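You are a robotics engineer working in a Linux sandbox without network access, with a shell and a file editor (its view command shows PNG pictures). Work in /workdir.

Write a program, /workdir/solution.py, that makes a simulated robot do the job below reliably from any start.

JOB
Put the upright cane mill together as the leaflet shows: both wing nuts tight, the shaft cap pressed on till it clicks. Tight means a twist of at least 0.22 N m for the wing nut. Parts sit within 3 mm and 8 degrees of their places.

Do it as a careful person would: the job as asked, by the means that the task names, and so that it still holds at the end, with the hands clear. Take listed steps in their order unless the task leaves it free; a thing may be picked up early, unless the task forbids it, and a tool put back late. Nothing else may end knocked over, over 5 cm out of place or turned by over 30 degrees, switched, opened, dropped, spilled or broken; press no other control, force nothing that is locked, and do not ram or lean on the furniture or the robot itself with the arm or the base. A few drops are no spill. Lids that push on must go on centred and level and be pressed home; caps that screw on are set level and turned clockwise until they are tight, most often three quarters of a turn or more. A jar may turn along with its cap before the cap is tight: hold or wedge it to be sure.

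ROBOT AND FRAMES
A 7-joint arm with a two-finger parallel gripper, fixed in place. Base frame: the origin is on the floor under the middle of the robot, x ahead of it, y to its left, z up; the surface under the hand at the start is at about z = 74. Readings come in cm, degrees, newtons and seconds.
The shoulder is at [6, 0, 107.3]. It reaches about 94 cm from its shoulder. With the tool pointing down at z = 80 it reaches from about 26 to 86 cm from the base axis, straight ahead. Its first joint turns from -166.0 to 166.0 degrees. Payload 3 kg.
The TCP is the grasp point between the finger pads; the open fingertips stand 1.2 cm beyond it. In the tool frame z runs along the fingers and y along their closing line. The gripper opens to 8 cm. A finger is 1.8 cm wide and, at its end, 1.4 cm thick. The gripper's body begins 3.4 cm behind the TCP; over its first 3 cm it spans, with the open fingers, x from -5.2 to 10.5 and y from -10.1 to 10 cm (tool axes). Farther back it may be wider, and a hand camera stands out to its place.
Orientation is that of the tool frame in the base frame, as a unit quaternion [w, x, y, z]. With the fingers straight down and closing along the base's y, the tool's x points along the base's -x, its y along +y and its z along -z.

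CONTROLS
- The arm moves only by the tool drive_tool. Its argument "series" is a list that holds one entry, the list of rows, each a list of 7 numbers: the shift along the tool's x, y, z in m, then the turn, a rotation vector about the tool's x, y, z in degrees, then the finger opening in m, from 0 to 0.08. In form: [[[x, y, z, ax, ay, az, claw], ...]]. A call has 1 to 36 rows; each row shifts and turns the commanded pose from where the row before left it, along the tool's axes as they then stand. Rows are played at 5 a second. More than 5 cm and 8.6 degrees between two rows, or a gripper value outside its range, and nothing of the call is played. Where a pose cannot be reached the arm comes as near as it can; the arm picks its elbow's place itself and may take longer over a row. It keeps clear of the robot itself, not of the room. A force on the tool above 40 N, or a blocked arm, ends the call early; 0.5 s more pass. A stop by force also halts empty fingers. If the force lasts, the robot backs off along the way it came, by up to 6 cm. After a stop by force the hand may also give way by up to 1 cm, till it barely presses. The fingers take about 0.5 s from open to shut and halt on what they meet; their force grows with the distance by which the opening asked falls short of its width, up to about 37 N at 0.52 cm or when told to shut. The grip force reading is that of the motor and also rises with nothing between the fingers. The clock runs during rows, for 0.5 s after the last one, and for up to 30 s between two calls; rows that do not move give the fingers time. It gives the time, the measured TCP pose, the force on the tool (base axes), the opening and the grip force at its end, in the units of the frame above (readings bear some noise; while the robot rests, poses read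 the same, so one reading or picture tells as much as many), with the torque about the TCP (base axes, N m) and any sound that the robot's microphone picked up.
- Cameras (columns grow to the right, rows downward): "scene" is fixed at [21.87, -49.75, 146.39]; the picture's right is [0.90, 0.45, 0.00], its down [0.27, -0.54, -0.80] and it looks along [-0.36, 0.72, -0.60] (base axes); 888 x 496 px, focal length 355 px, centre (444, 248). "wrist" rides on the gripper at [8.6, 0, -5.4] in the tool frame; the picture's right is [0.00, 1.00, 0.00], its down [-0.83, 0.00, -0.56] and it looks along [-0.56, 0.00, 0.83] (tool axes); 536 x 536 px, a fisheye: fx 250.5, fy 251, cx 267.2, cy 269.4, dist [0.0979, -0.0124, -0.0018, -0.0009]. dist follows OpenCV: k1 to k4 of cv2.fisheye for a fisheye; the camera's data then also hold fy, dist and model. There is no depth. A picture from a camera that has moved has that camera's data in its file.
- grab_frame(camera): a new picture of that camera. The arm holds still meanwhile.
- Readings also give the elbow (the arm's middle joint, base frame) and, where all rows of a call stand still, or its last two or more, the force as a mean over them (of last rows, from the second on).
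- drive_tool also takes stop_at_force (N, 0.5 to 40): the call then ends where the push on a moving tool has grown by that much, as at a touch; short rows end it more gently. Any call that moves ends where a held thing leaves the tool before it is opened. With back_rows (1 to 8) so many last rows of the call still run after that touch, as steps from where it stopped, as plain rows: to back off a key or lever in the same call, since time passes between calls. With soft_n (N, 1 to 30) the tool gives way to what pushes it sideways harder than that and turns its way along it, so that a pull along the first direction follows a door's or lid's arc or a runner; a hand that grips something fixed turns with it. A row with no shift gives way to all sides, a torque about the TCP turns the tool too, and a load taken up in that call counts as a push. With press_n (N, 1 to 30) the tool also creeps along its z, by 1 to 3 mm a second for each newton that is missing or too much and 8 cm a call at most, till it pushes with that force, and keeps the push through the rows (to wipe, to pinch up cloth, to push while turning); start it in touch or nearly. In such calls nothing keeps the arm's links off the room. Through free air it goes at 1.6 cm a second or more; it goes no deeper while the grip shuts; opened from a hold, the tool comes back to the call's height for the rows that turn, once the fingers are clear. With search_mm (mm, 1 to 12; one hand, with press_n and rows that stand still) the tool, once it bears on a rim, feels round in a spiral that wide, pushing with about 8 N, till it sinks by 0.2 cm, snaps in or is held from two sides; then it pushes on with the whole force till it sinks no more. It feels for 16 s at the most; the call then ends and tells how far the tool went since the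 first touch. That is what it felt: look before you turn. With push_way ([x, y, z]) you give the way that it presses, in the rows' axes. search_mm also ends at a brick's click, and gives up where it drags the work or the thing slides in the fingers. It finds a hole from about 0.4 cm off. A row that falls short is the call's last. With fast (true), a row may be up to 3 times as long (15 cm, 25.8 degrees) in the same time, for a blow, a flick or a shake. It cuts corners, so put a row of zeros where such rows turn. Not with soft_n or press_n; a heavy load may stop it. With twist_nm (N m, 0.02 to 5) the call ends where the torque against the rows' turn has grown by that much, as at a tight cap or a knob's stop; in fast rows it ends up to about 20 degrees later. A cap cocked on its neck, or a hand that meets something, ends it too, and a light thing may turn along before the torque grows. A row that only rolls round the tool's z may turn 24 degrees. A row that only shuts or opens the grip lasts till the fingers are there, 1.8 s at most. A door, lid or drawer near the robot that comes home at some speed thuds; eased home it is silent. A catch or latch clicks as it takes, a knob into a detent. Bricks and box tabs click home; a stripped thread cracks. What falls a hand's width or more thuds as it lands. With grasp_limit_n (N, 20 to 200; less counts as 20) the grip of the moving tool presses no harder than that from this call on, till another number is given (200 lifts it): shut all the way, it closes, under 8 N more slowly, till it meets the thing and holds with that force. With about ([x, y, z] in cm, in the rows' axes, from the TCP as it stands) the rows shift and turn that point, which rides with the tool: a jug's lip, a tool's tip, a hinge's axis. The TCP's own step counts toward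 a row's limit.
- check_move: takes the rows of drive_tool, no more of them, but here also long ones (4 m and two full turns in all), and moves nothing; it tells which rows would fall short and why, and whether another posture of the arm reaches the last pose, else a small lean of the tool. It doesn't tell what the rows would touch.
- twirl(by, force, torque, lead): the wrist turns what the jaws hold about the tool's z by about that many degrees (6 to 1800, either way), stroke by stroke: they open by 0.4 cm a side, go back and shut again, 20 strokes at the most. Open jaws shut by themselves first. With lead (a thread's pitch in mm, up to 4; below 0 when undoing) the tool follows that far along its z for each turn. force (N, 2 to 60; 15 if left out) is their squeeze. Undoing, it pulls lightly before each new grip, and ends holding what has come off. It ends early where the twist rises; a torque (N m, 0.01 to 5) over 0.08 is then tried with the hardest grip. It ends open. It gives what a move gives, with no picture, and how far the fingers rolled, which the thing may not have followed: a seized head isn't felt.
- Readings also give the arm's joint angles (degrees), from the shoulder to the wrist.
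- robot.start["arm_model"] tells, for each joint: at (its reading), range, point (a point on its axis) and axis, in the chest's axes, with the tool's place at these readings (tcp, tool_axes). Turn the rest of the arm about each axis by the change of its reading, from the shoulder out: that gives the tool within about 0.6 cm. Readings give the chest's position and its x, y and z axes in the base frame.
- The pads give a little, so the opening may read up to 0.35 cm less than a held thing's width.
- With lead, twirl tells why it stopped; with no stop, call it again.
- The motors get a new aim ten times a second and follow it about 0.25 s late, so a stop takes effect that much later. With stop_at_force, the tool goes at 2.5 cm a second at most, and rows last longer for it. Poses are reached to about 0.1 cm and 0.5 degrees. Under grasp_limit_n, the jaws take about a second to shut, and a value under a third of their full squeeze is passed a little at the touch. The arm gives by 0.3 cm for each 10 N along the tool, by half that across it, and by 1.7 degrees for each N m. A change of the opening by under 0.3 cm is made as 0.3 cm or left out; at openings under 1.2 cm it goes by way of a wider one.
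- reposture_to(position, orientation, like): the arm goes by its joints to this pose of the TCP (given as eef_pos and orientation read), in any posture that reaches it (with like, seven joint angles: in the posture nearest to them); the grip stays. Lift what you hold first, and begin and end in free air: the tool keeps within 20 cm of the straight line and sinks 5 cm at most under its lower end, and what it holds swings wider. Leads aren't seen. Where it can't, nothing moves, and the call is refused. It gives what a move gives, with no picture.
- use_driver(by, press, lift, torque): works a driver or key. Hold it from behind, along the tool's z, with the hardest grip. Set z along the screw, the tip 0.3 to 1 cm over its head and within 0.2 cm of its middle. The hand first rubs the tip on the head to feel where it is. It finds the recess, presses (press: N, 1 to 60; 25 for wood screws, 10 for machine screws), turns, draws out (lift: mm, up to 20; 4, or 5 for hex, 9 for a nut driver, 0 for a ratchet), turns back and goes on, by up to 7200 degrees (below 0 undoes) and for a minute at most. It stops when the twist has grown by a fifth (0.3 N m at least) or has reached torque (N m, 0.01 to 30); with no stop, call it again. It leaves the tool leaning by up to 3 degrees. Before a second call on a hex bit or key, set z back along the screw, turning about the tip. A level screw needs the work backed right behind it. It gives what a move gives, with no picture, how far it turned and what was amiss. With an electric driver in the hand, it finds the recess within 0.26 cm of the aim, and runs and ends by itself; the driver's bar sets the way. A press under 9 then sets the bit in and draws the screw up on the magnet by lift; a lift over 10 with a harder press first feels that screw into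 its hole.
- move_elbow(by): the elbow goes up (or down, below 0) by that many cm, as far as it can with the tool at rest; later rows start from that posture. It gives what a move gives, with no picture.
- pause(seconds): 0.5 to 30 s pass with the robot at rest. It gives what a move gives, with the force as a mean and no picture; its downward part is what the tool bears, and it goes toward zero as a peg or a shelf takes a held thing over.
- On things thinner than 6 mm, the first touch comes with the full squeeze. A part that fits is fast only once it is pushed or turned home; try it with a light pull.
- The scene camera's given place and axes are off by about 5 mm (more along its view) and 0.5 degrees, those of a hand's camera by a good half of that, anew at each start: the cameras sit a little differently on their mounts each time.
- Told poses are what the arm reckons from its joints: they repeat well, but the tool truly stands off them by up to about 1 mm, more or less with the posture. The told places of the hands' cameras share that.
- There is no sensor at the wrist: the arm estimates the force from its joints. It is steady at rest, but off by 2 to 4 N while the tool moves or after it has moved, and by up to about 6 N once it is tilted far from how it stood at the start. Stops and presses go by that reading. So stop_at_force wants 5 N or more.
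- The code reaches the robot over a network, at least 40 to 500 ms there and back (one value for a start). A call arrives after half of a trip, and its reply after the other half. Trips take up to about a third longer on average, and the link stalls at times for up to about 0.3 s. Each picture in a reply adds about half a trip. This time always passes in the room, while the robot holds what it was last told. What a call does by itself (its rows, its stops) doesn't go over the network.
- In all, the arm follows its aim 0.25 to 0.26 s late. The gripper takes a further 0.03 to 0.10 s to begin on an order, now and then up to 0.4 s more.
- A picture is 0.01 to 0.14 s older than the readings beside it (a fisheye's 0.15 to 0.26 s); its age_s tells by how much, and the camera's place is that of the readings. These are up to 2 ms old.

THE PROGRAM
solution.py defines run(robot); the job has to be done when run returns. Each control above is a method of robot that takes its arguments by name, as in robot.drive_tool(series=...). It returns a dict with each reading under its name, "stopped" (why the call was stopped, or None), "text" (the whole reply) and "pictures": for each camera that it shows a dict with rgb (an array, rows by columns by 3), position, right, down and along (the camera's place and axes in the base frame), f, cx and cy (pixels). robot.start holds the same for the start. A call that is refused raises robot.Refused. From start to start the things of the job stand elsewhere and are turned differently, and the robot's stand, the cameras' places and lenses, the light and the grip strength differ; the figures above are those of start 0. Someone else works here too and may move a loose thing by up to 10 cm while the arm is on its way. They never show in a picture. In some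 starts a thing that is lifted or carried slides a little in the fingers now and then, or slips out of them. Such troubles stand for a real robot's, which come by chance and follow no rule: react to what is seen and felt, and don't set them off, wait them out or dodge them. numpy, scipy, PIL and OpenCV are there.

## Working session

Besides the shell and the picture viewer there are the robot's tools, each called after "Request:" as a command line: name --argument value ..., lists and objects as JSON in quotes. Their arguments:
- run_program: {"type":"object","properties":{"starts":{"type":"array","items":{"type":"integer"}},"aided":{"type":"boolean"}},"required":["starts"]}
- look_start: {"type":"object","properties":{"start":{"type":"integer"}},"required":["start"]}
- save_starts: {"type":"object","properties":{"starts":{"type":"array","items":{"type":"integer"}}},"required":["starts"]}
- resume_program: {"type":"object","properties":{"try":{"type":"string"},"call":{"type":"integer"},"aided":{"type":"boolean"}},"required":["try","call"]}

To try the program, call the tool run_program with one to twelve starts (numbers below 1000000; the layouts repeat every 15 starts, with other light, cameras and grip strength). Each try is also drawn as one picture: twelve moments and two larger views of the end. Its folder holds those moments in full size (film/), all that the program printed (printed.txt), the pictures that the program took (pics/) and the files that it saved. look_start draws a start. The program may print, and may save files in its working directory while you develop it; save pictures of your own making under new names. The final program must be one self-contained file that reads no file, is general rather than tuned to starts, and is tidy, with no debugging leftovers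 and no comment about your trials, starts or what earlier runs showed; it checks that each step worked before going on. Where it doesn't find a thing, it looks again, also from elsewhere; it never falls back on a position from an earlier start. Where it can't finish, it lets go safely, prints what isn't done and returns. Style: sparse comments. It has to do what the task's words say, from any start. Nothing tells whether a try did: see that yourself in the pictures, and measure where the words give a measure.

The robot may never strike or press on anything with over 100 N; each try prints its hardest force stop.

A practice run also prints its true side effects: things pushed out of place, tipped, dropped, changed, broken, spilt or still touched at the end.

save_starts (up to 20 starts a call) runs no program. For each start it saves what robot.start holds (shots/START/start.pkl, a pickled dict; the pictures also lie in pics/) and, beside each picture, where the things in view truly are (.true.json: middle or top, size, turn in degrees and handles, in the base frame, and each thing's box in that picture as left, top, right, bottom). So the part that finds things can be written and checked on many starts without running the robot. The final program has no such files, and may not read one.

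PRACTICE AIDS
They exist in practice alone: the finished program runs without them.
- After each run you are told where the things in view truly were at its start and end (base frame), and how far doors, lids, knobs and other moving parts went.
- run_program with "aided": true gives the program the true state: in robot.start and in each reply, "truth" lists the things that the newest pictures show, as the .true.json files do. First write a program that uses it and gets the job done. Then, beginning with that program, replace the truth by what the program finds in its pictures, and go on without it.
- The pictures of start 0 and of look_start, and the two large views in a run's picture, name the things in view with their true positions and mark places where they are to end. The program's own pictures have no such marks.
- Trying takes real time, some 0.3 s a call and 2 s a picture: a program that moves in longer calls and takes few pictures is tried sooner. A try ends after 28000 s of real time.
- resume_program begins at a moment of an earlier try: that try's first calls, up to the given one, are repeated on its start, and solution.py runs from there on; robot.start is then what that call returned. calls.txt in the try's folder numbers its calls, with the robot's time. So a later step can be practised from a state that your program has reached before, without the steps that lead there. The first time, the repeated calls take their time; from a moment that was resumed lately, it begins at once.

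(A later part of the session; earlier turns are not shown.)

```bash
cd /workdir && sed -n 1,520p src/k_job.py
```

```text
# ---------------------------------------------------------------- moving the parts

class Handler(Surveyor):
    """Takes parts up and puts them down."""

    def approach(self, thing, planner):
        """Hovers over a thing until the pictures agree with the plan for it, and gives that plan."""
        arm, views, trusted = self.arm, [], set()
        for _ in range(7):
            move = planner()
            if move is None:
                raise Trouble(f'there is no way to get at the {thing.kind}')
            self.aimed, opening = thing.pose @ move.grasp.tool, move.grasp.opening or 6.0
            hover, joints = self.hover(self.aimed, move.from_joints, opening)
            if views and gap(arm.tool, hover) < 1.0 and angle_between(arm.tool, hover) < 8:
                return move, views
            self.travel(hover, joints, opening)
            views = views[-1:] + [arm.look()]
            missing = self.keep_track(thing, views, trusted)
            if missing:
                before, views = missing.core, []
                self.find_again(missing, before)
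                if np.linalg.norm(missing.core - before) < 0.5:
                    trusted.add(missing)
        raise Trouble(f'the {thing.kind} does not hold still in the pictures')

    def hover(self, T, joints, opening):
        """The lowest pose over T that leaves some room."""
        obstacles = self.world.obstacles().near(T)
        rungs = ladder(self.kin, T, joints, T[2, 3] + 19)
        return next((rung for rung in rungs[1:] if min(obstacles.room(rung[0], opening)) > 0.9), rungs[-1])

    def keep_track(self, thing, views, trusted):
        """Fits a thing anew. Gives it or a neighbour if that is not where it was."""
        world, before = self.world, thing.pose
        share = refit(thing, views, world.blockers(thing.core, thing))
        colour = self.colour_at(thing, views[-1]) or 0.0
        self.note(f'  seen {thing.kind} moved {(thing.pose - before)[:3, 3]} turn {rotvec(thing.pose @ inv(before))} share {share:.2f} colour {colour:.2f}')
        if share + colour < 0.75:
            thing.pose = before
            if thing not in trusted:
                return thing
        return next((other for other in world.around(thing.core, thing, *trusted)
                     if other in world.loose() and self.seems_gone(other, views[-1])), None)

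    def reach(self, thing, planner):
        """Brings the open fingers round a thing in the way that the planner likes best, and gives that plan."""
        arm, world = self.arm, self.world
        move, views = self.approach(thing, planner)
        self.note(f'  plan cost {move.cost:.1f} tilt {180 - tilt_of(thing.pose @ move.grasp.tool):.0f}>{180 - tilt_of(move.goal @ move.grasp.tool):.0f} {move.from_joints.round()}')
        hover, grasp = arm.tool, move.grasp
        T = thing.pose @ grasp.tool
        arm.line(raised(T, max(hover[2, 3] - T[2, 3] - 0.5, 1.2)), 2, claw=grasp.opening)
        self.gently(raised(T, 1.2), rest=1)
        view = arm.look()
        turning = 0.3 if LOOKS[thing.kind].period and thing.kind not in ROLLERS else 0
        lean = 0 if thing.level else 0.2
        seen, share = fit(thing.shape, thing.pose, views + [view], (0.5, 0.5, lean, lean, lean, turning), (4, 3, 2, 1.5),
                          world.blockers(thing.core, thing), pivot=LOOKS[thing.kind].core)
        self.note(f'  close {(seen - thing.pose)[:3, 3]} {rotvec(seen @ inv(thing.pose))} {share:.2f} view {getattr(view, "n", 0)}')
        if self.seems_gone(thing, view):
            raise Trouble(f'the {thing.kind} is no longer there')
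        thing.pose = seen
        arm.settle(raised(seen @ grasp.tool, 1.2), 0.05)
        self.gently(seen @ grasp.tool)
        return move

    def pick(self, thing, planner, height=2.5):
        arm, move = self.arm, self.reach(thing, planner)
        grasp = move.grasp
        arm.grip(0)
        off = inv(arm.tool) @ thing.pose @ grasp.tool
        self.note(f'  grip {arm.opening} for {grasp.width:.2f} off {off[:3, 3]}')
        if not max(grasp.width - (1.1 if grasp.rough else 0.45), 0.5) <= arm.opening <= grasp.width + 0.45:
            arm.grip(grasp.opening)
            raise Trouble(f'the fingers missed the {thing.kind}')
        self.grip = shift(0, -off[1, 3], 0) @ inv(arm.tool) @ thing.pose
        self.held, self.width = thing, arm.opening
        thing.seated = False
        self.lift(height)
        return move

    def lift(self, height):
        arm, T = self.arm, raised(self.arm.tool, height)
        for _ in range(3):
            free = arm.line(T, 1.5, stop_at_force=25)
            self.check_hold()
            if free:
                return
            if arm.force[2] < -25:
                break
        self.release()
        raise Trouble('the part is stuck')

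    def drag(self, thing, planner):
        """Slides a thing along the table under the shut fingertips."""
        arm, (move, _) = self.arm, self.approach(thing, planner)
        T, way = thing.pose @ move.grasp.tool, (move.goal - thing.pose)[:3, 3]
        arm.line(raised(T, arm.tool[2, 3] - T[2, 3]), 2, claw=0, rest=3)
        self.gently(raised(T, 0.8))
        arm.settle(raised(T, 0.8), 0.05)
        pressing = dict(press_n=20 if thing.kind == 'plate' else 9, push_way=self.downward())
        self.descend(raised(T, -0.2), 6, stride=0.4)
        arm.play([arm.tool] * 5, **pressing)
        self.note(f'  pressed {(arm.tool - T)[:3, 3]} F {arm.force} way {way} tilt {180 - tilt_of(T):.0f}')
        count = int(np.linalg.norm(way) / 0.4)
        arm.play([shift(way * (k + 1) / count) @ arm.tool for k in range(count)], **pressing)
        self.note(f'  dragged {(arm.tool - T)[:3, 3]} F {arm.force} {arm.stopped}')
        self.rise(4)
        before = thing.core
        self.find_again(thing, before + way / 2)
        if np.linalg.norm(thing.core - before) < 0.5 * np.linalg.norm(way):
            raise Trouble(f'the {thing.kind} did not come along')

    def downward(self):
        return [float(x) for x in -self.arm.tool[2, :3]]

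    def descend(self, T, force, **options):
        """Goes down to a pose; a stop by force counts as a touch only if it comes again at once."""
        for _ in range(4):
            before = self.arm.tool
            if self.arm.line(T, stop_at_force=force, **options) or before[2, 3] - self.arm.tool[2, 3] < 0.12:
                break
            self.check_hold()

    def gently(self, T, **options):
        self.descend(T, 9, stride=1.5, **options)
        if self.arm.tool[2, 3] - T[2, 3] > 0.3:
            raise Trouble('the hand met something on its way down')

    def rise(self, height):
        arm = self.arm
        arm.follow([T for T, _ in ladder(self.kin, arm.tool, arm.joints, arm.tool[2, 3] + height + 2.9)], stride=2.0)

    def check_hold(self):
        if self.held:
            self.held.pose = self.arm.tool @ self.grip
            if self.arm.opening < 0.5 * self.width:
                raise Trouble(f'the {self.held.kind} slipped out')

    def weigh_up(self, view):
        """Measures how the held thing sits in the fingers; tells whether it has slid."""
        thing, tool = self.held, view.tool
        blockers = self.world.blockers(tool[:3, 3], thing)
        options = dict(blockers=blockers, axes=tool, pivot=inv(self.grip)[:3, 3])
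        freedom = (0.4, 0.1, 0.2, 0.05, 0.5, 0.3 if LOOKS[thing.kind].period else 0.02)
        T, share = fit(thing.shape, tool @ self.grip, [view], freedom, **options)
        slid = align(thing.shape, tool @ self.grip, [view], (0.35, 0.03, 0.35, 1, 10, 2), **options)
        slid, other = fit(thing.shape, slid, [view], freedom, (3, 2, 1.5), **options)
        grip = inv(tool) @ (slid if other > share + 0.06 else T)
        change = grip @ inv(self.grip)
        self.note(f'  in hand {change[:3, 3]} {rotvec(change)} {share:.2f}/{other:.2f} w {self.arm.opening} view {getattr(view, "n", 0)}')
        self.grip = grip
        return np.linalg.norm(change[:3, 3]) > 0.3 or np.linalg.norm(rotvec(change)) > 4

    def carry(self, move, height):
        """Brings the held thing to that height over a goal; gives the plan as it then stands and a picture."""
        arm, thing = self.arm, self.held
        for _ in range(4):
            T = raised(move.goal, height) @ inv(self.grip)
            if gap(arm.tool, T) < 3 and angle_between(arm.tool, T) < 15:
                arm.line(T, 1.5, rest=1)
            else:
                self.travel(T, move.to_joints)
            self.check_hold()
            view = arm.look()
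            if not self.weigh_up(view):
                return move, view
            self.check_hold()
            grasp = move.grasp._replace(tool=inv(self.grip))
            goals = [(T, cost + angle_between(T, move.goal) / 20) for T, cost in move.goals]
            move = self.world.plan(thing, goals, [grasp], held=True)
            if move is None:
                break
        raise Trouble(f'the {thing.kind} has slid too far in the fingers')

    def lower(self, goal, force=8, extra=0.1):
        """Lowers the held thing to a pose or till it meets something, and tells how high over the pose it is."""
        self.descend(raised(goal, -extra) @ inv(self.grip), force, stride=0.6)
        self.check_hold()
        self.note(f'  lowered {(self.held.pose - goal)[:3, 3]} F {self.arm.force} {(self.arm.stopped or "")[:60]}')
        return self.held.pose[2, 3] - goal[2, 3]

    def release(self):
        arm, thing = self.arm, self.held
        arm.grip(min(8.0, self.width + RELEASE + 0.1))
        self.held = None
        self.rise(max(apply(thing.pose, thing.shape.corners)[:, 2].max() + 2 - arm.tool[2, 3], 3))

    def put_down(self, move):
        thing = self.held
        if thing.kind in ROLLERS + ('crank',) and not move.grasp.rough:
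            move, _ = self.carry(move, 2.0)
        else:
            self.travel(raised(move.goal, 2.0) @ inv(self.grip), move.to_joints)
        self.lower(move.goal, 7, 0.1)
        thing.pose = shift(*(thing.pose - move.goal)[:2, 3], 0) @ move.goal
        self.release()
        if move.grasp.rough or thing.kind == 'nut':
            self.find_again(thing, thing.core)

    def fetch(self, thing, planner):
        self.put_down(self.pick(thing, planner))

    def recover(self):
        """Frees the hand after a step that went wrong."""
        arm, thing = self.arm, self.held
        if thing is None:
            self.rise(6)
        elif arm.opening < 0.5 * self.width:
            self.held, point = None, arm.tool[:3, 3]
            self.note(f'  lost view {getattr(arm.look(), "n", 0)}')
            self.review(point, self.find_again(thing, point))
        else:
            self.check_hold()
            move = self.world.put_away(thing, self.grip, self.width)
            if move is None:
                raise Trouble(f'there is no place to put the {thing.kind} down')
            self.put_down(move)


# ---------------------------------------------------------------- the job

NUT_TIGHT_Z, NUT_GRIP_Z, NUT_LEAD, NUT_TWIST = 16.2, 18.6, 0.125, 0.75


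class Job(Handler):
    def aim(self, seat, goal, view):
        """The goal as this picture shows it, going by the part that takes the held one or else by the frame."""
        world = self.world
        bases = [thing for thing in world.things if thing.kind == seat.base and thing.seated]
        for base in sorted(bases, key=lambda thing: gap(thing.pose, goal))[:1] + world.things[:1]:
            blockers = world.blockers(goal[:3, 3], base, self.held) + [(self.held.shape, view.tool @ self.grip)]
            local = apply(inv(base.pose), goal[:3, 3])
            T, share = fit(base.shape, base.pose, [view], (0.3, 0.3, 0.08, 0, 0, 0.03), (4, 3, 2, 1.5), blockers, pivot=local)
            if share > 0.2:
                spot = apply(T, [np.copysign(seat.x, local[0]) if base.kind in ('frame', 'plate') else 0, 0, 0])
                self.note(f'  aim {base.kind} {(spot - goal[:3, 3])[:2]} dz {T[2, 3] - base.pose[2, 3]:.2f} share {share:.2f}')
                return shift(*(spot - goal[:3, 3])[:2], 0) @ goal
        return goal

    def feel_in(self, force):
        arm = self.arm
        arm.play([arm.tool] * 2, press_n=force, search_mm=4, push_way=self.downward())
        self.note('  felt: ' + ' | '.join(line for line in arm.text.split('\n') if 'search' in line or 'touch' in line)[:300])
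        self.check_hold()

    def lift_off(self, seat, goal):
        height = goal[2, 3] + seat.entry + 1.0 - self.held.pose[2, 3]
        if height > 0 and flat_gap(self.held.pose, goal) < 1.5:
            self.lift(height)

    def turn_in_place(self, goal):
        """Turns the held part on its seat to the goal's turn."""
        start = self.held.pose
        goal = shift((start - goal)[:3, 3]) @ goal
        self.arm.play([raised(T, 0.1) @ inv(self.grip) for T in self.arm.segment(start, goal, 1, 4)])

    def insert(self, move, seat):
        """Puts the held part on its seat. Where a hexagon does not take, it tries other turns."""
        arm, thing = self.arm, self.held
        force, near_enough = 12 if seat.kind in ('crank', 'cap') else 8, 0.7 if seat.kind in ROLLERS else 0.45
        if self.world.sits_in(thing, seat) and angle_between(thing.pose, move.goal) < 35:
            self.turn_in_place(move.goal)
            goal = shift(*(thing.pose - move.goal)[:2, 3], 0) @ move.goal
            if self.lower(goal, force) < near_enough:
                return goal
        for wiggle in (0, 0, 9, -9, 18, -18, 27, -27) if seat.kind in ('gear', 'crank') else (0, 0, 0, 0):
            self.lift_off(seat, move.goal)
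            move, view = self.carry(move, seat.entry + 1.5)
            goal = self.aim(seat, move.goal, view) @ rz(wiggle)
            arm.line(raised(goal, seat.entry + 0.3) @ inv(self.grip), 1)
            arm.settle(raised(goal, seat.entry + 0.3) @ inv(self.grip))
            left = self.lower(goal, force)
            for _ in range(2):
                if left > 0.3:
                    self.note(f'  stuck view {getattr(arm.look(), "n", 0)}')
                    self.feel_in(force)
                    goal = shift(*(thing.pose - goal)[:2, 3], 0) @ goal
                    before, left = left, self.lower(goal, force)
                    if left > before - 0.3:
                        break
            if wiggle and left < 1.45:
                goal = goal @ rz(-wiggle)
                self.turn_in_place(goal)
                left = self.lower(goal, force)
            if left < near_enough:
                return goal
        self.lift_off(seat, move.goal)
        raise Trouble(f'the {seat.kind} does not go in')

    def press_home(self):
        arm = self.arm
        for force in (16, 22, 30):
            if 'snap' not in arm.heard:
                arm.play([arm.tool] * 8, press_n=force, push_way=self.downward())
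                self.note(f'  pressed {force} z {(arm.tool @ self.grip)[2, 3] - TABLE:.2f} F {arm.force} {arm.heard}')
        if 'snap' not in arm.heard:
            raise Trouble('the cap has not clicked')

    def confirm(self, thing):
        """Makes sure that a part has stayed on its seat."""
        views, blockers = [self.arm.look()], self.world.blockers(thing.core, thing)
        freedom = (0.2, 0.2, 0.03, 0, 0, 0.3 if LOOKS[thing.kind].period else 0)
        T, share = fit(thing.shape, thing.pose, views, freedom, (3, 2, 1.5), blockers)
        self.note(f'  confirm {(T - thing.pose)[:3, 3]} {wrap(yaw_of(T) - yaw_of(thing.pose)):.1f} {share:.2f} {self.arm.heard} view {getattr(views[0], "n", 0)}')
        if share < 0.27:
            T, share = fit(thing.shape, thing.pose, self.inspect(thing.core, 2), freedom, (3, 2, 1.5), blockers)
            self.note(f'  confirm again {(T - thing.pose)[:3, 3]} {wrap(yaw_of(T) - yaw_of(thing.pose)):.1f} {share:.2f}')
        thing.seated = share > 0.22
        if thing.seated:
            thing.pose = T
        else:
            self.review(thing.core, self.find_again(thing, thing.core))

    def mount(self, thing, planner, seat):
        turn_known = not thing.lying
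        move = self.pick(thing, planner, 0.1 if self.world.sits_in(thing, seat) else 2.5)
        self.arm.heard = ''
        thing.pose = self.insert(move, seat)
        if thing.kind == 'cap':
            self.press_home()
        self.release()
        self.confirm(thing)
        if not turn_known or thing.kind in ROLLERS and self.width > (1.7 if thing.kind == 'short' else 1.2):
            thing.seated = False

    def tighten(self, nut):
        """Turns a wing nut by its body, half a turn at a time."""
        arm, world = self.arm, self.world
        poses = np.array([shift(*nut.pose[:2, 3], TABLE + NUT_GRIP_Z) @ rz(yaw_of(nut.pose) + turn) @ TOOL_DOWN for turn in (0, 180)])
        joints, _ = self.kin.solve(poses)
        k = np.argmin(np.abs(joints[:, 6] + 90))
        self.travel(raised(poses[k], 4), joints[k], 5.4)
        view, blockers = arm.look(), world.blockers(nut.core, nut)
        nut.pose = align(nut.shape, nut.pose, [view], (0, 0, 0, 0, 0, 10 + 30 * len(nut.failures)), blockers)
        nut.pose, share = fit(nut.shape, nut.pose, [view], (0.2, 0.2, 0, 0, 0, 1), blockers=blockers)
        self.note(f'  nut {(nut.pose - poses[k])[:2, 3]} {wrap(yaw_of(nut.pose) - yaw_of(poses[k]), 180):.1f} {share:.2f} j7 {arm.joints[6]} view {getattr(view, "n", 0)}')
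        turn = wrap(yaw_of(nut.pose) - yaw_of(poses[k]), 180)
        T = shift(*(nut.pose - poses[k])[:2, 3], nut.pose[2, 3] - TABLE - last_seat(nut).z) @ poses[k] @ rz(-turn)
        arm.line(raised(T, 2.5))
        arm.settle(raised(T, 2.5))
        self.gently(T)
        for _ in range(20):
            arm.settle(T)
            arm.grip(0)
            if not 1.2 < arm.opening < 2.6:
                arm.grip(5.4)
                self.rise(4)
                self.confirm(nut)
                raise Trouble('the fingers missed the wing nut')
            start = arm.tool
            if not arm.roll(max(45 - arm.joints[6], 30), twist_nm=0.6):
                for _ in range(10):
                    if arm.torque[2] < NUT_TWIST and arm.joints[6] < 105 and not arm.roll(6):
                        break
            angle, tight = -wrap(yaw_of(arm.tool) - yaw_of(start) + 150) + 150, arm.torque[2] >= NUT_TWIST
            self.note(f'  stroke {angle:.0f} z {nut.pose[2, 3] - TABLE:.2f} w {arm.opening} M {arm.torque} F {arm.force} {(arm.stopped or "")[:70]}')
            sunk = NUT_LEAD * angle / 360
            nut.pose, T = raised(nut.pose, -sunk) @ rz(-angle), raised(T, -sunk) @ rz(angle)
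            arm.grip(5.4)
            if tight:
                break
            if arm.joints[6] > 0:
                arm.roll(-180)
                T = T @ rz(-180)
        self.rise(5)
        nut.tight = tight and nut.pose[2, 3] < TABLE + NUT_TIGHT_Z + 0.15
        if not nut.tight:
            raise Trouble('a wing nut does not come down tight')

    def ways_to_free(self, thing, seat):
        """The (cost, thing, action, planner) that bring a thing to a better place, in a list that may be empty."""
        world, ways = self.world, []
        fallen = thing.lying and thing.kind not in ROLLERS + ('plate',)
        means = [(1.5, self.fetch, world.righter if fallen else functools.partial(world.fetcher, seat=seat))]
        if world.on_table_top(thing) and thing.kind not in ROLLERS + ('crank',):
            means.append((10, self.drag, world.dragger))
        for extra, action, make_planner in means + [(3 if world.on_mill(thing) else 14, self.fetch, world.rescuer)]:
            if all(way[0] > extra for way in ways):
                planner = make_planner(thing)
                move = planner()
                ways += [(extra + move.cost, thing, action, planner)] if move else []
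        return ways

    def ways_round(self, thing, seat):
        """Ways to get at a thing that is hard to take: to move it, or to move a neighbour."""
        world, ways = self.world, self.ways_to_free(thing, seat)
        if all(way[0] > 9 for way in ways):
            now = world.can_take(thing, thing.pose)
            for other in world.around(thing.core, thing, radius=14):
                then = world.can_take(thing, thing.pose, (other,)) if other in world.loose() else np.inf
                if then < now - 1 or other in world.loose() and not ways:
                    ways += [(cost + min(then, 20), *way) for cost, *way in self.ways_to_free(other, last_seat(other))]
        return ways

    def next_action(self, seat):
        """The (cost, thing, action, planner) that brings a seat nearest to being filled, or None."""
        world, options = self.world, []
        things = world.loose(seat.kind)
        things = [thing for thing in things if gap(thing.pose, world.seat_goals(seat)[0][0]) < 1] or things
        for thing in things:
            planner = functools.partial(world.to_seat, thing, seat)
            move = planner()
            if move:
                options.append((move.cost - self.near_mill(thing) - 20 * world.on_mill(thing), thing, functools.partial(self.mount, seat=seat), planner))
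        for thing in things:
            if min((option[0] for option in options), default=np.inf) > 5:
                options += self.ways_round(thing, seat)
        return min(options, key=lambda option: option[0], default=None)

    def near_mill(self, thing):
        return thing.kind not in ROLLERS and FRAME.distance(apply(inv(self.world.frame), thing.core)) < 12

    def attempt(self, thing, action, *planner):
        self.note(f'{getattr(action, "func", action).__name__} {thing.kind} from {thing.core.round(1)}')
        self.aimed = thing.pose
        try:
            return action(thing, *planner)
        except Trouble as trouble:
            self.note(f'TROUBLE {trouble} | {self.arm.stopped}')
            thing.failures.append(self.aimed)
        for _ in range(3):
            try:
                return self.recover()
            except Trouble as trouble:
                self.note(f'TROUBLE in recovering: {trouble} | {self.arm.stopped}')
                pass
        raise Trouble('the hand could not be freed')

    def make_room(self):
        """Moves aside the parts that the hand could not get at once the mill stands taller."""
        world = self.world
        for thing in filter(self.near_mill, world.loose()):
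            seat = last_seat(thing)
            for _ in range(5):
                cost = world.onward_cost(thing, thing.pose, seat) if thing in world.things else 0
                way = min(self.ways_round(thing, seat), key=lambda way: way[0], default=None) if cost > 5 else None
                if way is None or way[0] > cost:
                    break
                self.attempt(*way[1:])

    def clear_mill(self):
        """Takes off what has fallen onto the mill, unless it can go straight to an open seat."""
        world = self.world
        for thing in filter(world.on_mill, world.loose()):
            while thing in world.things and world.on_mill(thing) and len(thing.failures) < 6:
                if any(seat.kind == thing.kind and world.to_seat(thing, seat) for seat in world.open_seats()):
                    break
                way = min(self.ways_to_free(thing, last_seat(thing)), key=lambda way: way[0], default=None)
                if way is None:
                    break
                self.attempt(*way[1:])

    def work_on(self, seat):
        world = self.world
        if world.seated_in(seat):
            return self.attempt(world.seated_in(seat), self.tighten)
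        if not world.loose(seat.kind):
            self.find_again(Thing(seat.kind, world.frame), world.frame[:3, 3])
        option = self.next_action(seat)
        if option is None:
            raise Trouble(f'no {seat.kind} can be reached')
        self.attempt(*option[1:])

    def assemble(self):
        tries = collections.Counter()
        while todo := [k for k, seat in enumerate(SEATS) if not self.world.done(seat)]:
            seat = SEATS[todo[0]]
            tries[todo[0]] += 1
            if tries[todo[0]] > 12:
                raise Trouble(f'a {seat.kind} could not be put in')
            self.clear_mill()
            if tries[todo[0]] == 1 and seat.kind in ('long', 'gear', 'plate') and seat.x == 0:
                self.make_room()
            self.work_on(seat)
```

```bash
cd /workdir && cat src/j_look.py src/h_world.py
```

```text
# ---------------------------------------------------------------- looking round

def green_bearing(view, shoulder):
    """The bearing of the dark green parts as seen from the shoulder, or None."""
    red, green, blue = cv2.GaussianBlur(view.rgb, (0, 0), 1).transpose(2, 0, 1) + 4.0
    mask = ndimage.binary_opening((green > 1.4 * red) & (green > 1.12 * blue) & (green < 130), iterations=2)
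    points = view.on_level(np.argwhere(mask)[:, ::-1], TABLE + 3) - shoulder
    points = points[np.hypot(points[:, 0], points[:, 1]) < 85]
    return heading(np.median(points, 0)) if len(points) > 300 else None


class Surveyor:
    """Moves the hand through free air and keeps the picture of the work place up to date."""

    def __init__(self, robot, arm):
        self.robot, self.arm, self.kin = robot, arm, arm.kin
        self.world = World(self.kin)
        self.held = self.grip = self.width = self.aimed = self.bearing = None

    def travel(self, T, joints=None, claw=None):
        arm = self.arm
        joints = (self.kin.solve(T[None]) if joints is None else self.kin.inverse([T], joints))[0][0]
        load = self.held and (self.held.shape, self.grip)
        obstacles, widest = self.world.obstacles(self.held), max(arm.opening, claw or 0)
        path = route(self.kin, obstacles, (arm.tool, arm.joints), (T, joints), widest, load)
        clear = 0
        while claw is not None and clear < len(path) - 1 and min(obstacles.room(path[clear], widest, True)) < 0.6:
            clear += 1
        if clear and not arm.follow(path[:clear + 1], rest=0) or not arm.follow(path[clear:], claw=claw):
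            raise Trouble(f'stopped on the way: {arm.stopped}')
        self.note(f'    travel {arm.joints.round()} for {joints.round()} off {gap(arm.tool, T):.2f} {angle_between(T, arm.tool):.1f} {(arm.stopped or "")[:50]}')
        if abs(arm.joints[2]) > abs(joints[2]) + 35:
            arm.raise_elbow()
            self.note(f'    elbow {arm.joints.round()} off {gap(arm.tool, T):.2f} {angle_between(T, arm.tool):.1f} {(arm.stopped or "")[:50]}')
        if gap(arm.tool, T) > 1.3 or angle_between(T, arm.tool) > 5:
            raise Trouble('the arm fell short of its goal')

    def look_from(self, offset, reach, height=34.0):
        bearing = self.bearing + offset
        self.travel(shift(*self.kin.shoulder[:2], TABLE + height) @ rz(bearing) @ shift(reach, 0, 0) @ TOOL_DOWN, claw=8)
        return self.arm.look()

    def sweep(self):
        stations = [(offset, 68 if offset % 30 == 0 else 50) for offset in range(-45, 46, 15)]
        if wrap(heading(self.arm.tool[:3, 3] - self.kin.shoulder) - self.bearing) > 0:
            stations.reverse()
        return [self.look_from(*station) for station in stations]

    def find_bearing(self):
        pictures = self.robot.start['pictures']
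        for view in (View(pictures['wrist'], self.arm), View(pictures['scene'])):
            found = green_bearing(view, self.kin.shoulder)
            if found is not None:
                return found
        self.bearing = heading(self.arm.tool[:3, 3] - self.kin.shoulder)
        for offset in (0, 50, -50):
            found = green_bearing(self.look_from(offset, 50), self.kin.shoulder)
            if found is not None:
                return found
        raise Trouble('the mill is not in sight')

    def inspect(self, point, count=2, lowest=15):
        """Close pictures of a point from different sides."""
        poses = np.array([shift(*point[:2], TABLE + height) @ rz(yaw) @ shift(-back, 0, 0) @ ry(-pitch) @ TOOL_DOWN
                          for yaw in range(0, 360, 30) for back, pitch in ((0, 0), (7, 0), (13, 15))
                          for height in (max(point[2] - TABLE + 10, lowest), lowest + 6, lowest + 12)])
        stances = Stances(self.kin, self.world.obstacles(), poses, np.full(len(poses), 8.0), spare=2.0)
        eyes = (poses @ self.arm.mount)[:, :3, 3]
        targets = point + ring(1.0, 6, 0.5)
        hidden = [np.any([shape.hides(apply(inv(T), targets), apply(inv(T), eye)) for shape, T in self.world.shapes()
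                          if 0 < shape.distance(apply(inv(T), point[None]))[0] - 0.3 < 20] or [targets[:, 0] > np.inf], 0).mean()
                  for eye in eyes]
        costs, views = np.linalg.norm(eyes - point, axis=1) / 8 + 3 * np.array(hidden), []
        for _ in range(count):
            turning = np.abs(stances.angles[stances.index] - self.arm.joints).max(1) / 150
            i, cost = cheapest(costs + turning, (stances, np.arange(len(poses))))
            if np.isfinite(cost):
                self.travel(poses[i], stances.joints(i), claw=8)
                views.append(self.arm.look())
                costs += 3 * ramp(unit(eyes - point) @ unit(eyes[i] - point), 0.6, 1)
        return views

    def scan(self, views, around=None, radius=15.0, skip=()):
        cells, allowed = self.world.cells, self.world.on_table
        for point in skip:
            allowed = allowed & (np.linalg.norm((cells - point)[..., :2], axis=-1) > 3)
        if around is not None:
            near = np.linalg.norm((cells - around)[..., :2], axis=-1) < radius
            box = ndimage.find_objects(near.astype(int))[0] if near.any() else np.s_[:, :]
            cells, allowed = cells[box], (allowed & near)[box]
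        scan = Scan(views, cells, allowed)
        for thing in self.world.things:
            if around is None or thing.shape.distance(apply(inv(thing.pose), around)) < radius + 15:
                scan.add(thing.kind, thing.pose)
        return scan

    def take_stock(self):
        world, arm = self.world, self.arm
        self.bearing = self.find_bearing()
        views = self.sweep()
        arm.average_mount()
        arm.tone = table_tone(views)
        grid = np.mgrid[18:98:CELL, -75:75:CELL, 0:1].transpose(1, 2, 3, 0)[:, :, 0]
        world.cells = apply(shift(*self.kin.shoulder[:2], TABLE) @ rz(self.bearing), grid)
        world.on_table = np.linalg.norm(grid, axis=-1) < 95
        top = self.scan(views).table_outline()
        world.on_table = Solid(np.vstack([top - 9 * UP, top + 9 * UP])).distance(world.cells) < 0
        world.things = self.scan(views).search(['frame'])
        if not world.things:
            raise Trouble('the frame of the mill is not in sight')
        fitted = [[FRAME, world.frame]]
        calibrate(arm, views, fitted, fingers=False)
        find_pads(arm, views)
        calibrate(arm, views, fitted, reaches=(4, 3, 2, 1.5, 1.5))
        world.things[0].pose = fitted[0][1]
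        scan = self.scan(views)
        for kinds in GROUPS:
            world.things += scan.search(kinds, RACK_Z if kinds == ['crank'] else 0.0)
        self.recalibrate(views)
        inspected = []
        for kinds in sorted(GROUPS, key=lambda kinds: kinds[0] not in ROLLERS):
            self.make_sure(kinds, views, inspected)
        views += self.inspect(apply(world.frame, UP * BOSS_Z), 2)
        self.recalibrate(views)
        for thing in world.loose():
            blockers = world.blockers(thing.core, thing)
            for doubt in (0.2,) if thing.sure or thing.kind not in ROLLERS else (0.8, 0.4):
                refit(thing, best_views(views, thing.core, blockers, 4 if thing.sure else 7), blockers, doubt)

    def recalibrate(self, views):
        things = [thing for thing in self.world.things
                  if thing.kind == 'frame' or thing.kind in ('bush', 'plate', 'short') and thing.sure]
        fitted = [[thing.shape, thing.pose] for thing in things]
        calibrate(self.arm, views, fitted, reaches=(4, 3, 2, 1.5))
        for thing, (_, T) in zip(things, fitted):
            thing.pose = T

    def make_sure(self, kinds, views, inspected):
        """Looks closer at doubtful finds, and from elsewhere for missing ones."""
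        world = self.world
        elsewhere = [world.frame @ [x, y, 1.0, 1] for x, y in ((-6, 9), (6, -9), (6, 9), (-6, -9), (-25, 0), (25, 0))]
        for _ in range(4):
            group = [thing for thing in world.things if thing.kind in kinds and not thing.seated]
            doubts = [thing.core for thing in group if not thing.sure
                      and all(np.linalg.norm(thing.core - point) > 3 for point in inspected)]
            if not doubts and len(group) == len(kinds):
                return
            for point in doubts or [elsewhere.pop(0)[:3] for _ in range(min(2, len(elsewhere)))]:
                views += self.inspect(point, 3 if kinds[0] in ROLLERS else 2)
                inspected.append(point)
            world.things = [thing for thing in world.things if thing not in group]
            world.things += self.scan(views).search(kinds, RACK_Z if kinds == ['crank'] else 0.0)

    def colour_at(self, thing, view):
        """How much of the thing's colour a picture shows in its place, or None if that is hidden."""
        points = apply(thing.pose, probes(thing.kind)[0])
        seen = view.sees(points, self.world.blockers(thing.core, thing))
        if seen.mean() > 0.3:
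            return view.sample(view.project(points[seen]), colours(view)[LOOKS[thing.kind].colours[0]]).mean() / 255

    def seems_gone(self, thing, view):
        colour = self.colour_at(thing, view)
        return colour is not None and colour < 0.25 and edge_share(
            thing.shape, thing.pose, [view], self.world.blockers(thing.core, thing)) < 0.25

    def find_again(self, thing, point):
        """Looks for a thing that has been moved or has fallen, first near a point and then all over the table."""
        world, rejected = self.world, []
        self.note(f'looking for the {thing.kind} near {point.round(1)}')
        if thing in world.things:
            world.things.remove(thing)
        point = np.array([*point[:2], TABLE])
        views = self.inspect(point, 2, lowest=26)
        for radius in (16.0, 32.0, 200.0):
            if radius > 100:
                views += self.sweep()
            for _ in range(3):
                best = self.likeliest(thing.kind, views, point, radius, [other.core for other in rejected])
                self.note(f'  {radius} {best and (best.core.round(1), round(tilt_of(best.pose)), f"{best.score:.2f} {best.share:.2f}")}')
                if best is None:
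                    break
                best = self.look_closer(best, views)
                self.note(f'  close {(best.core.round(1), round(tilt_of(best.pose)), f"{best.score:.2f} {best.share:.2f}")} view {getattr(views[-1], "n", 0)}')
                if best.score + best.share > 1.45:
                    return self.take_for(thing, best, views)
                rejected.append(best)
        best = best_of(other for other in rejected if other.share > 0.28 and other.score > 0.85)
        if best is None:
            raise Trouble(f'a {thing.kind} is nowhere in sight')
        return self.take_for(thing, best, views)

    def take_for(self, thing, find, views):
        thing.pose, thing.score, thing.seated = find.pose, find.score, False
        blockers = self.world.blockers(thing.core)
        refit(thing, best_views(views, thing.core, blockers), blockers, 0.2)
        self.world.things.append(thing)
        return views

    def look_closer(self, find, views):
        """Adds close pictures of a find and gives the best account of it."""
        world, kind = self.world, find.kind
        world.things.append(find)
        try:
            views += self.inspect(find.core, 3 if world.on_mill(find) else 2)
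        finally:
            world.things.remove(find)
        best, scan = self.likeliest(kind, views, find.core, 6.0, [], False), self.scan(views, find.core, 6.0)
        if best is None or best.score + best.share < 2.0:
            others = [scan.polish(kind, find.pose), scan.anyhow(kind, (best or find).core)]
            self.note(f'    {[t and (t.core.round(1), round(tilt_of(t.pose)), f"{t.score:.2f} {t.share:.2f}") for t in [best] + others]}')
            for other in others:
                other.score -= 0.1
            best = best_of([best, *others])
        return best

    def likeliest(self, kind, views, point, radius, skip, aloft=True):
        """The best find on the table, on the rack or on the mill, or None."""
        world, found = self.world, []
        floors = [(0.0, None), (RACK_Z, 'rack'), (TRAY_Z, 'frame')]
        floors += [(POST_Z + 1.4, 'plate')] * any(thing.kind == 'plate' and thing.seated for thing in world.things)
        for floor, base in floors:
            scan = self.scan(views, point, radius, skip)
            for thing in world.things:
                if thing.kind == base:
                    scan.allowed = scan.allowed & (thing.shape.distance(apply(inv(thing.pose), scan.cells + UP * (floor - 0.1))) < 0.3)
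            if not floor:
                found += [scan.on_axis(kind, world.seat_goals(seat)[0][0], seat.entry) for seat in world.open_seats()
                          if seat.kind == kind and np.linalg.norm((world.seat_goals(seat)[0][0][:3, 3] - point)[:2]) < radius]
            if base == 'frame' and aloft and scan.allowed.any():
                spot = scan.aloft(kind, np.arange(TRAY_Z + 0.5, 25, 0.8))
                found += [] if spot is None else [scan.anyhow(kind, spot)]
            if scan.allowed.any():
                found += scan.search([kind], floor)
        return best_of(thing for thing in found if thing.score > 0.7 and all(np.linalg.norm(thing.core - at) > 1 for at in skip))

    def review(self, point, views):
        """After a fall, looks whether the parts round about are still in their places."""
        for thing in self.world.around(point, radius=25.0):
            if thing.kind not in FIXTURES and all(self.seems_gone(thing, view) for view in
                                                  best_views(views, thing.core, self.world.blockers(thing.core, thing), 2)):
                self.find_again(thing, thing.core)

    def note(self, text):
        pass


# ---------------------------------------------------------------- the work place

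Seat = collections.namedtuple('Seat', 'kind x z turns entry base')
Move = collections.namedtuple('Move', 'grasp goal goals from_joints to_joints cost')
SIDES, MESH = (-PITCH, PITCH), 60 / TEETH
STEPS = [[Seat('bush', x, 4.2, ROUND, 1.4, 'frame') for x in (0, *SIDES)],
         [Seat('long', 0, 4.4, range(0, 360, 60), 2.0, 'bush')],
         [Seat('short', x, 4.4, np.arange(MESH, 360, 60), 5.9, 'bush') for x in SIDES],
         [Seat('gear', 0, 12.4, (0, 180), 9.4, 'long')],
         [Seat('gear', x, 12.4, (MESH + 60, MESH + 240), 5.3, 'short') for x in SIDES],
         [Seat('plate', 0, POST_Z, (0, 180), 6.9, 'frame')],
         [Seat('bush', x, POST_Z, ROUND, 2.8 if x else 6.9, 'plate') for x in (0, *SIDES)],
         [Seat('nut', x, 16.95, ROUND, 0.95, 'frame') for x in (POST_X, -POST_X)],
         [Seat('crank', 0, 17.0, (0,), 4.7, 'long')],
         [Seat('cap', 0, 20.45, ROUND, 1.2, 'long')]]
SEATS = [seat for step in STEPS for seat in step]
GROUPS = [['rack'], ['leaflet'], ['crank'], ['plate'], ['gear'] * 3, ['bush'] * 6, ['cap'], ['long', 'short', 'short'], ['nut'] * 2]


def last_seat(thing):
    return [seat for seat in SEATS if seat.kind == thing.kind][-1]


@functools.lru_cache(None)
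def padded(kind):
    """A standing roller topples at a touch, so the hand keeps clear of a stouter shape."""
    shape = Shape(grain=0.5)
    for solid in SHAPES[kind].solids:
        shape.body(solid.corners + 0.4 * unit(solid.corners * [1, 1, 0]))
    return shape


def tilt_axis(thing):
    axis = np.cross(UP, thing.pose[:3, 2])
    return unit(axis if np.linalg.norm(axis) > 1e-3 else thing.pose[:3, 0])


def tipped(thing, tilt, axis=None):
    """The thing turned the shortest way to that tilt, on the floor z = 0 with its core over the origin."""
    T = spin((tilt_axis(thing) if axis is None else axis) * (tilt - tilt_of(thing.pose))) @ thing.pose
    T = shift(-apply(T, LOOKS[thing.kind].core)) @ T
    return raised(T, -apply(T, thing.shape.corners)[:, 2].min())


class World:
    """The things on the table and the plans to move them. A goal is a pair of a pose and its cost."""

    def __init__(self, kin):
        self.kin, self.things = kin, []
        self.cells = self.on_table = None

    @property
    def frame(self):
        return self.things[0].pose

    def loose(self, kind=None):
        return [thing for thing in self.things if not thing.seated and thing.kind not in FIXTURES and kind in (None, thing.kind)]

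    def shapes(self, *without):
        return [(thing.shape, thing.pose) for thing in self.things if thing not in without]

    def around(self, point, *without, radius=22.0):
        return [thing for thing in self.things if thing not in without
                and thing.shape.distance(apply(inv(thing.pose), point)) < radius]

    def blockers(self, point, *without):
        return [(thing.shape, thing.pose) for thing in self.around(point, *without, radius=14.0)]

    def obstacles(self, *without):
        return Obstacles([(padded(thing.kind) if thing.kind in ROLLERS and not thing.seated and tilt_of(thing.pose) < 30
                           else thing.shape, thing.pose) for thing in self.things if thing not in without], TABLE)

    def on_table_top(self, thing):
        return apply(thing.pose, thing.shape.corners)[:, 2].min() < TABLE + 0.6

    def on_mill(self, thing):
        x, y, _ = apply(inv(self.frame), thing.core)
        return abs(x) < 15 and abs(y) < 7 and not self.on_table_top(thing)

    def seated_in(self, seat):
        place = self.frame @ shift(seat.x, 0, seat.z)
        return next((thing for thing in self.things if thing.seated and thing.kind == seat.kind and gap(thing.pose, place) < 1.2), None)

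    def done(self, seat):
        thing = self.seated_in(seat)
        return thing is not None and (thing.tight or seat.kind != 'nut')

    def open_seats(self):
        """The empty seats of the step in hand."""
        return next(filter(None, ([seat for seat in step if not self.done(seat)] for step in STEPS)), [])

    def seat_goals(self, seat, turns=None):
        return [(self.frame @ shift(seat.x, 0, seat.z) @ rz(turn), 0.0) for turn in (seat.turns if turns is None else turns)]

    def inner_cells(self, margin, stride=1):
        inner = ndimage.distance_transform_edt(np.pad(self.on_table, 1))[1:-1, 1:-1] * CELL > margin
        return self.cells[::stride, ::stride][inner[::stride, ::stride]]

    def spare_spots(self, thing, count):
        """Roomy places on the table and their costs."""
        taken = np.vstack([apply(T, shape.points) for shape, T in self.shapes(thing)])
        spots = self.inner_cells(8, 5)
        reach = np.linalg.norm((spots - self.kin.shoulder)[:, :2], axis=1)
        room = cKDTree(taken[:, :2]).query(spots[:, :2])[0]
        costs = np.maximum(0, 13 - room) / 4 + np.maximum(0, np.abs(reach - 58) - 8) / 8 + np.linalg.norm(spots - thing.core, axis=1) / 60
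        costs[room < min(np.linalg.norm(thing.shape.points - LOOKS[thing.kind].core, axis=1).max(), 4) + 2.5] = np.inf
        found = []
        while len(found) < count and np.isfinite(costs.min()):
            found.append((spots[costs.argmin()], costs.min()))
            costs[np.linalg.norm(spots - found[-1][0], axis=1) < 8] = np.inf
        return found

    def spare_places(self, thing, tilt, count):
        """Pairs of a pose on the table for tipped(thing, tilt) and its cost."""
        obstacles, rest = self.obstacles(thing), tipped(thing, tilt)
        places = [(shift(spot) @ rz(turn), cost) for spot, cost in self.spare_spots(thing, count) for turn in range(0, 360, 30)]
        return [(T, cost) for T, cost in places if obstacles.near(T).gap_to(thing.shape, T @ rest) > 1.5]

    def later(self, seat):
        """The work place as it will be when the turn of a seat has come."""
        world = copy.copy(self)
        world.things = list(self.things)
        for other in SEATS[:SEATS.index(seat)]:
            if not self.seated_in(other):
                ghost = Thing(other.kind, self.seat_goals(other)[0][0])
                ghost.seated = True
                world.things = [thing for thing in world.things if thing.seated or thing.kind != other.kind or other.kind == seat.kind]
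                world.things.append(ghost)
        return world

    def plan(self, thing, goals, grasps=None, without=(), held=False):
        """The cheapest way to take a thing to one of the goals, or None."""
        if not goals:
            return None
        own, usable, costs = Obstacles([(thing.shape, np.eye(4))], -np.inf), [], []
        for grasp in grasps_for(thing) if grasps is None else grasps:
            if held or (thing.pose @ grasp.tool)[2, 2] < -0.5 and (goals[0][0] @ grasp.tool)[2, 2] < 0:
                room = min(own.room(shift(T[2, :3] * height) @ grasp.tool, 8)[0]
                           for T in (thing.pose, goals[0][0]) for height in (0, 3, 6))
                if held or np.isfinite(tightness(room + 0.5, np.inf)):
                    usable.append(grasp)
                    failed = sum(gap(T, thing.pose @ grasp.tool) < 1.5 and angle_between(T, thing.pose @ grasp.tool) < 25
                                 for T in thing.failures)
                    costs.append(0 if held else grasp.cost + tightness(room + 0.5, np.inf) + 1.5 * failed)
        if not usable:
            return None
        obstacles = self.obstacles(thing, *without)
        which, where = np.indices((len(usable), len(goals))).reshape(2, -1)
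        picks = Stances(self.kin, obstacles, [thing.pose @ grasp.tool for grasp in usable], [grasp.opening for grasp in usable])
        if not held:
            keep = np.isfinite(picks.costs[which])
            if keep.sum() > 9000:
                keep = np.isin(which, handiest(np.array(costs), picks, 3000 // len(goals)))
            which, where = which[keep], where[keep]
            if not keep.any():
                return None
        places = Stances(self.kin, obstacles, [goals[k][0] @ usable[g].tool for g, k in zip(which, where)],
                         [usable[g].width + RELEASE for g in which])
        legs = [(places, np.arange(len(which)))] if held else [(picks, which), (places, np.arange(len(which)))]
        i, cost = cheapest(np.array(costs)[which] + np.array([cost for _, cost in goals])[where], *legs)
        if np.isfinite(cost):
            return Move(usable[which[i]], goals[where[i]][0], goals, picks.joints(which[i]), places.joints(i), cost)

    def sits_in(self, thing, seat):
        return tilt_of(thing.pose) < 5 and gap(thing.pose, self.seat_goals(seat)[0][0]) < 0.5

    def to_seat(self, thing, seat, without=()):
        goals = self.seat_goals(seat, ROUND if thing.lying else None)
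        if self.sits_in(thing, seat):
            goals = [min(goals, key=lambda goal: angle_between(goal[0], thing.pose))]
        if not thing.lying or thing.kind in ROLLERS:
            return self.plan(thing, goals, without=without)

    def onward_cost(self, thing, pose, seat):
        move = self.later(seat).to_seat(Thing(thing.kind, pose), seat, (thing,))
        return move.cost if move else np.inf

    def fetcher(self, thing, seat):
        """A planner that takes a thing to a spare place from where it can go on to its seat."""
        tilt = tilt_of(thing.pose) if thing.kind == 'nut' else 90 * thing.lying
        places, known = [], {}
        for T, cost in self.spare_places(thing, tilt, 2):
            key = (T if tilt or thing.kind in ('plate', 'crank') else T[:, 3]).tobytes()
            if key not in known:
                known[key] = self.onward_cost(thing, T @ tipped(thing, tilt), seat)
            if np.isfinite(known[key]):
                places.append((T, cost + known[key]))

        def planner():
            rest = tipped(thing, tilt)
            return self.plan(thing, [(T @ rest, cost) for T, cost in places], rough_grasps(thing))
        return planner

    def righter(self, thing):
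        """A planner that turns a fallen thing a quarter turn toward upright; the crank goes back on its rest."""
        places = self.spare_places(thing, 90, 2)

        def planner():
            over = tilt_of(thing.pose) > 135
            if thing.kind == 'crank':
                goals = [(T @ resting('crank', 0, 9.9), cost + 3) for T, cost in places] + [(thing.first_pose, 0.0)]
                return self.plan(thing, goals, pivots(thing, thing.pose[:3, 0]))
            leans = (0, 5) if over and thing.kind == 'gear' else (0, 8, 15)
            moves = [self.plan(thing, [(T @ tipped(thing, 90 * over + lean, axis), cost + lean / 12)
                                       for lean in leans for T, cost in places], pivots(thing, axis))
                     for axis in (ring(1, 8) if tilt_of(thing.pose) > 179 else [tilt_axis(thing)])]
            return min(filter(None, moves), key=lambda move: move.cost, default=None)
        return planner

    def rescuer(self, thing):
        """A planner that takes a thing however it can and lays it on a spare place, much as it lay."""
        tilt = tilt_of(thing.pose)
        usual = min((abs(group[0][0]) for group in LOOKS[thing.kind].rests[:4] if len(group) == 1), key=lambda rest: abs(rest - tilt))
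        places = self.spare_places(thing, usual, 2)
        return lambda: self.plan(thing, [(raised(T @ tipped(thing, lean), height), cost + abs(lean - usual) / 20 + 2 * height)
                                         for lean in (usual, tilt) for T, cost in places for height in (0, 0.6)], snatches(thing))

    def put_away(self, thing, grip, width):
        """The cheapest way to put the held thing on the table, if need be from a little above it."""
        tilts = (0, 90) if thing.kind in ROLLERS else (0, tilt_of(thing.pose))
        goals = [(raised(T @ tipped(thing, tilt), height), cost + k + 3 * height) for k, tilt in enumerate(tilts)
                 for T, cost in self.spare_places(thing, tilt, 3) for height in (0, 0.4, 1.0)]
        return self.plan(thing, goals, [Grasp(inv(grip), width, width + RELEASE, 0, True)], held=True)

    def can_take(self, thing, pose, without=()):
        """The cost of taking a thing up if it lay at that pose."""
        ghost = Thing(thing.kind, pose)
        move = self.plan(ghost, [(pose, 0.0)], rough_grasps(ghost), (thing, *without))
        return move.cost if move else np.inf

    def dragger(self, thing):
        """A planner that slides a thing over the table to where it has more room."""
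        others, slides = self.obstacles(thing).near(thing.pose), []
        taken, points = cKDTree(others.points[:, :2]), apply(thing.pose, thing.shape.points)
        middle = points[np.linalg.norm(points - thing.core, axis=1) < 3.5]
        inner, tight = cKDTree(self.inner_cells(3.5)[:, :2]), min(others.gap_to(thing.shape, thing.pose), 0.3)
        for way in ring(1, 16):
            for slide in np.arange(1, 11)[:, None] * way:
                core = thing.core + slide
                if others.gap_to(thing.shape, shift(slide) @ thing.pose) < tight - 0.05 or inner.query(core[:2])[0] > CELL:
                    break
                room, reach = taken.query((middle + slide)[:, :2])[0].min(), np.linalg.norm((core - self.kin.shoulder)[:2])
                slides.append((slide, max(0, 6 - room) + np.linalg.norm(slide) / 6 + max(0, reach - 75) / 3))
        chosen = []
        for slide, cost in sorted(slides, key=lambda slide: slide[1]):
            if len(chosen) < 8 and all(np.linalg.norm(slide - other) > 1.9 for other, _ in chosen):
                chosen.append((slide, cost + min(6, self.can_take(thing, shift(slide) @ thing.pose) / 2)))
        return lambda: self.plan(thing, [(shift(slide) @ thing.pose, cost) for slide, cost in chosen], presses(thing))
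```

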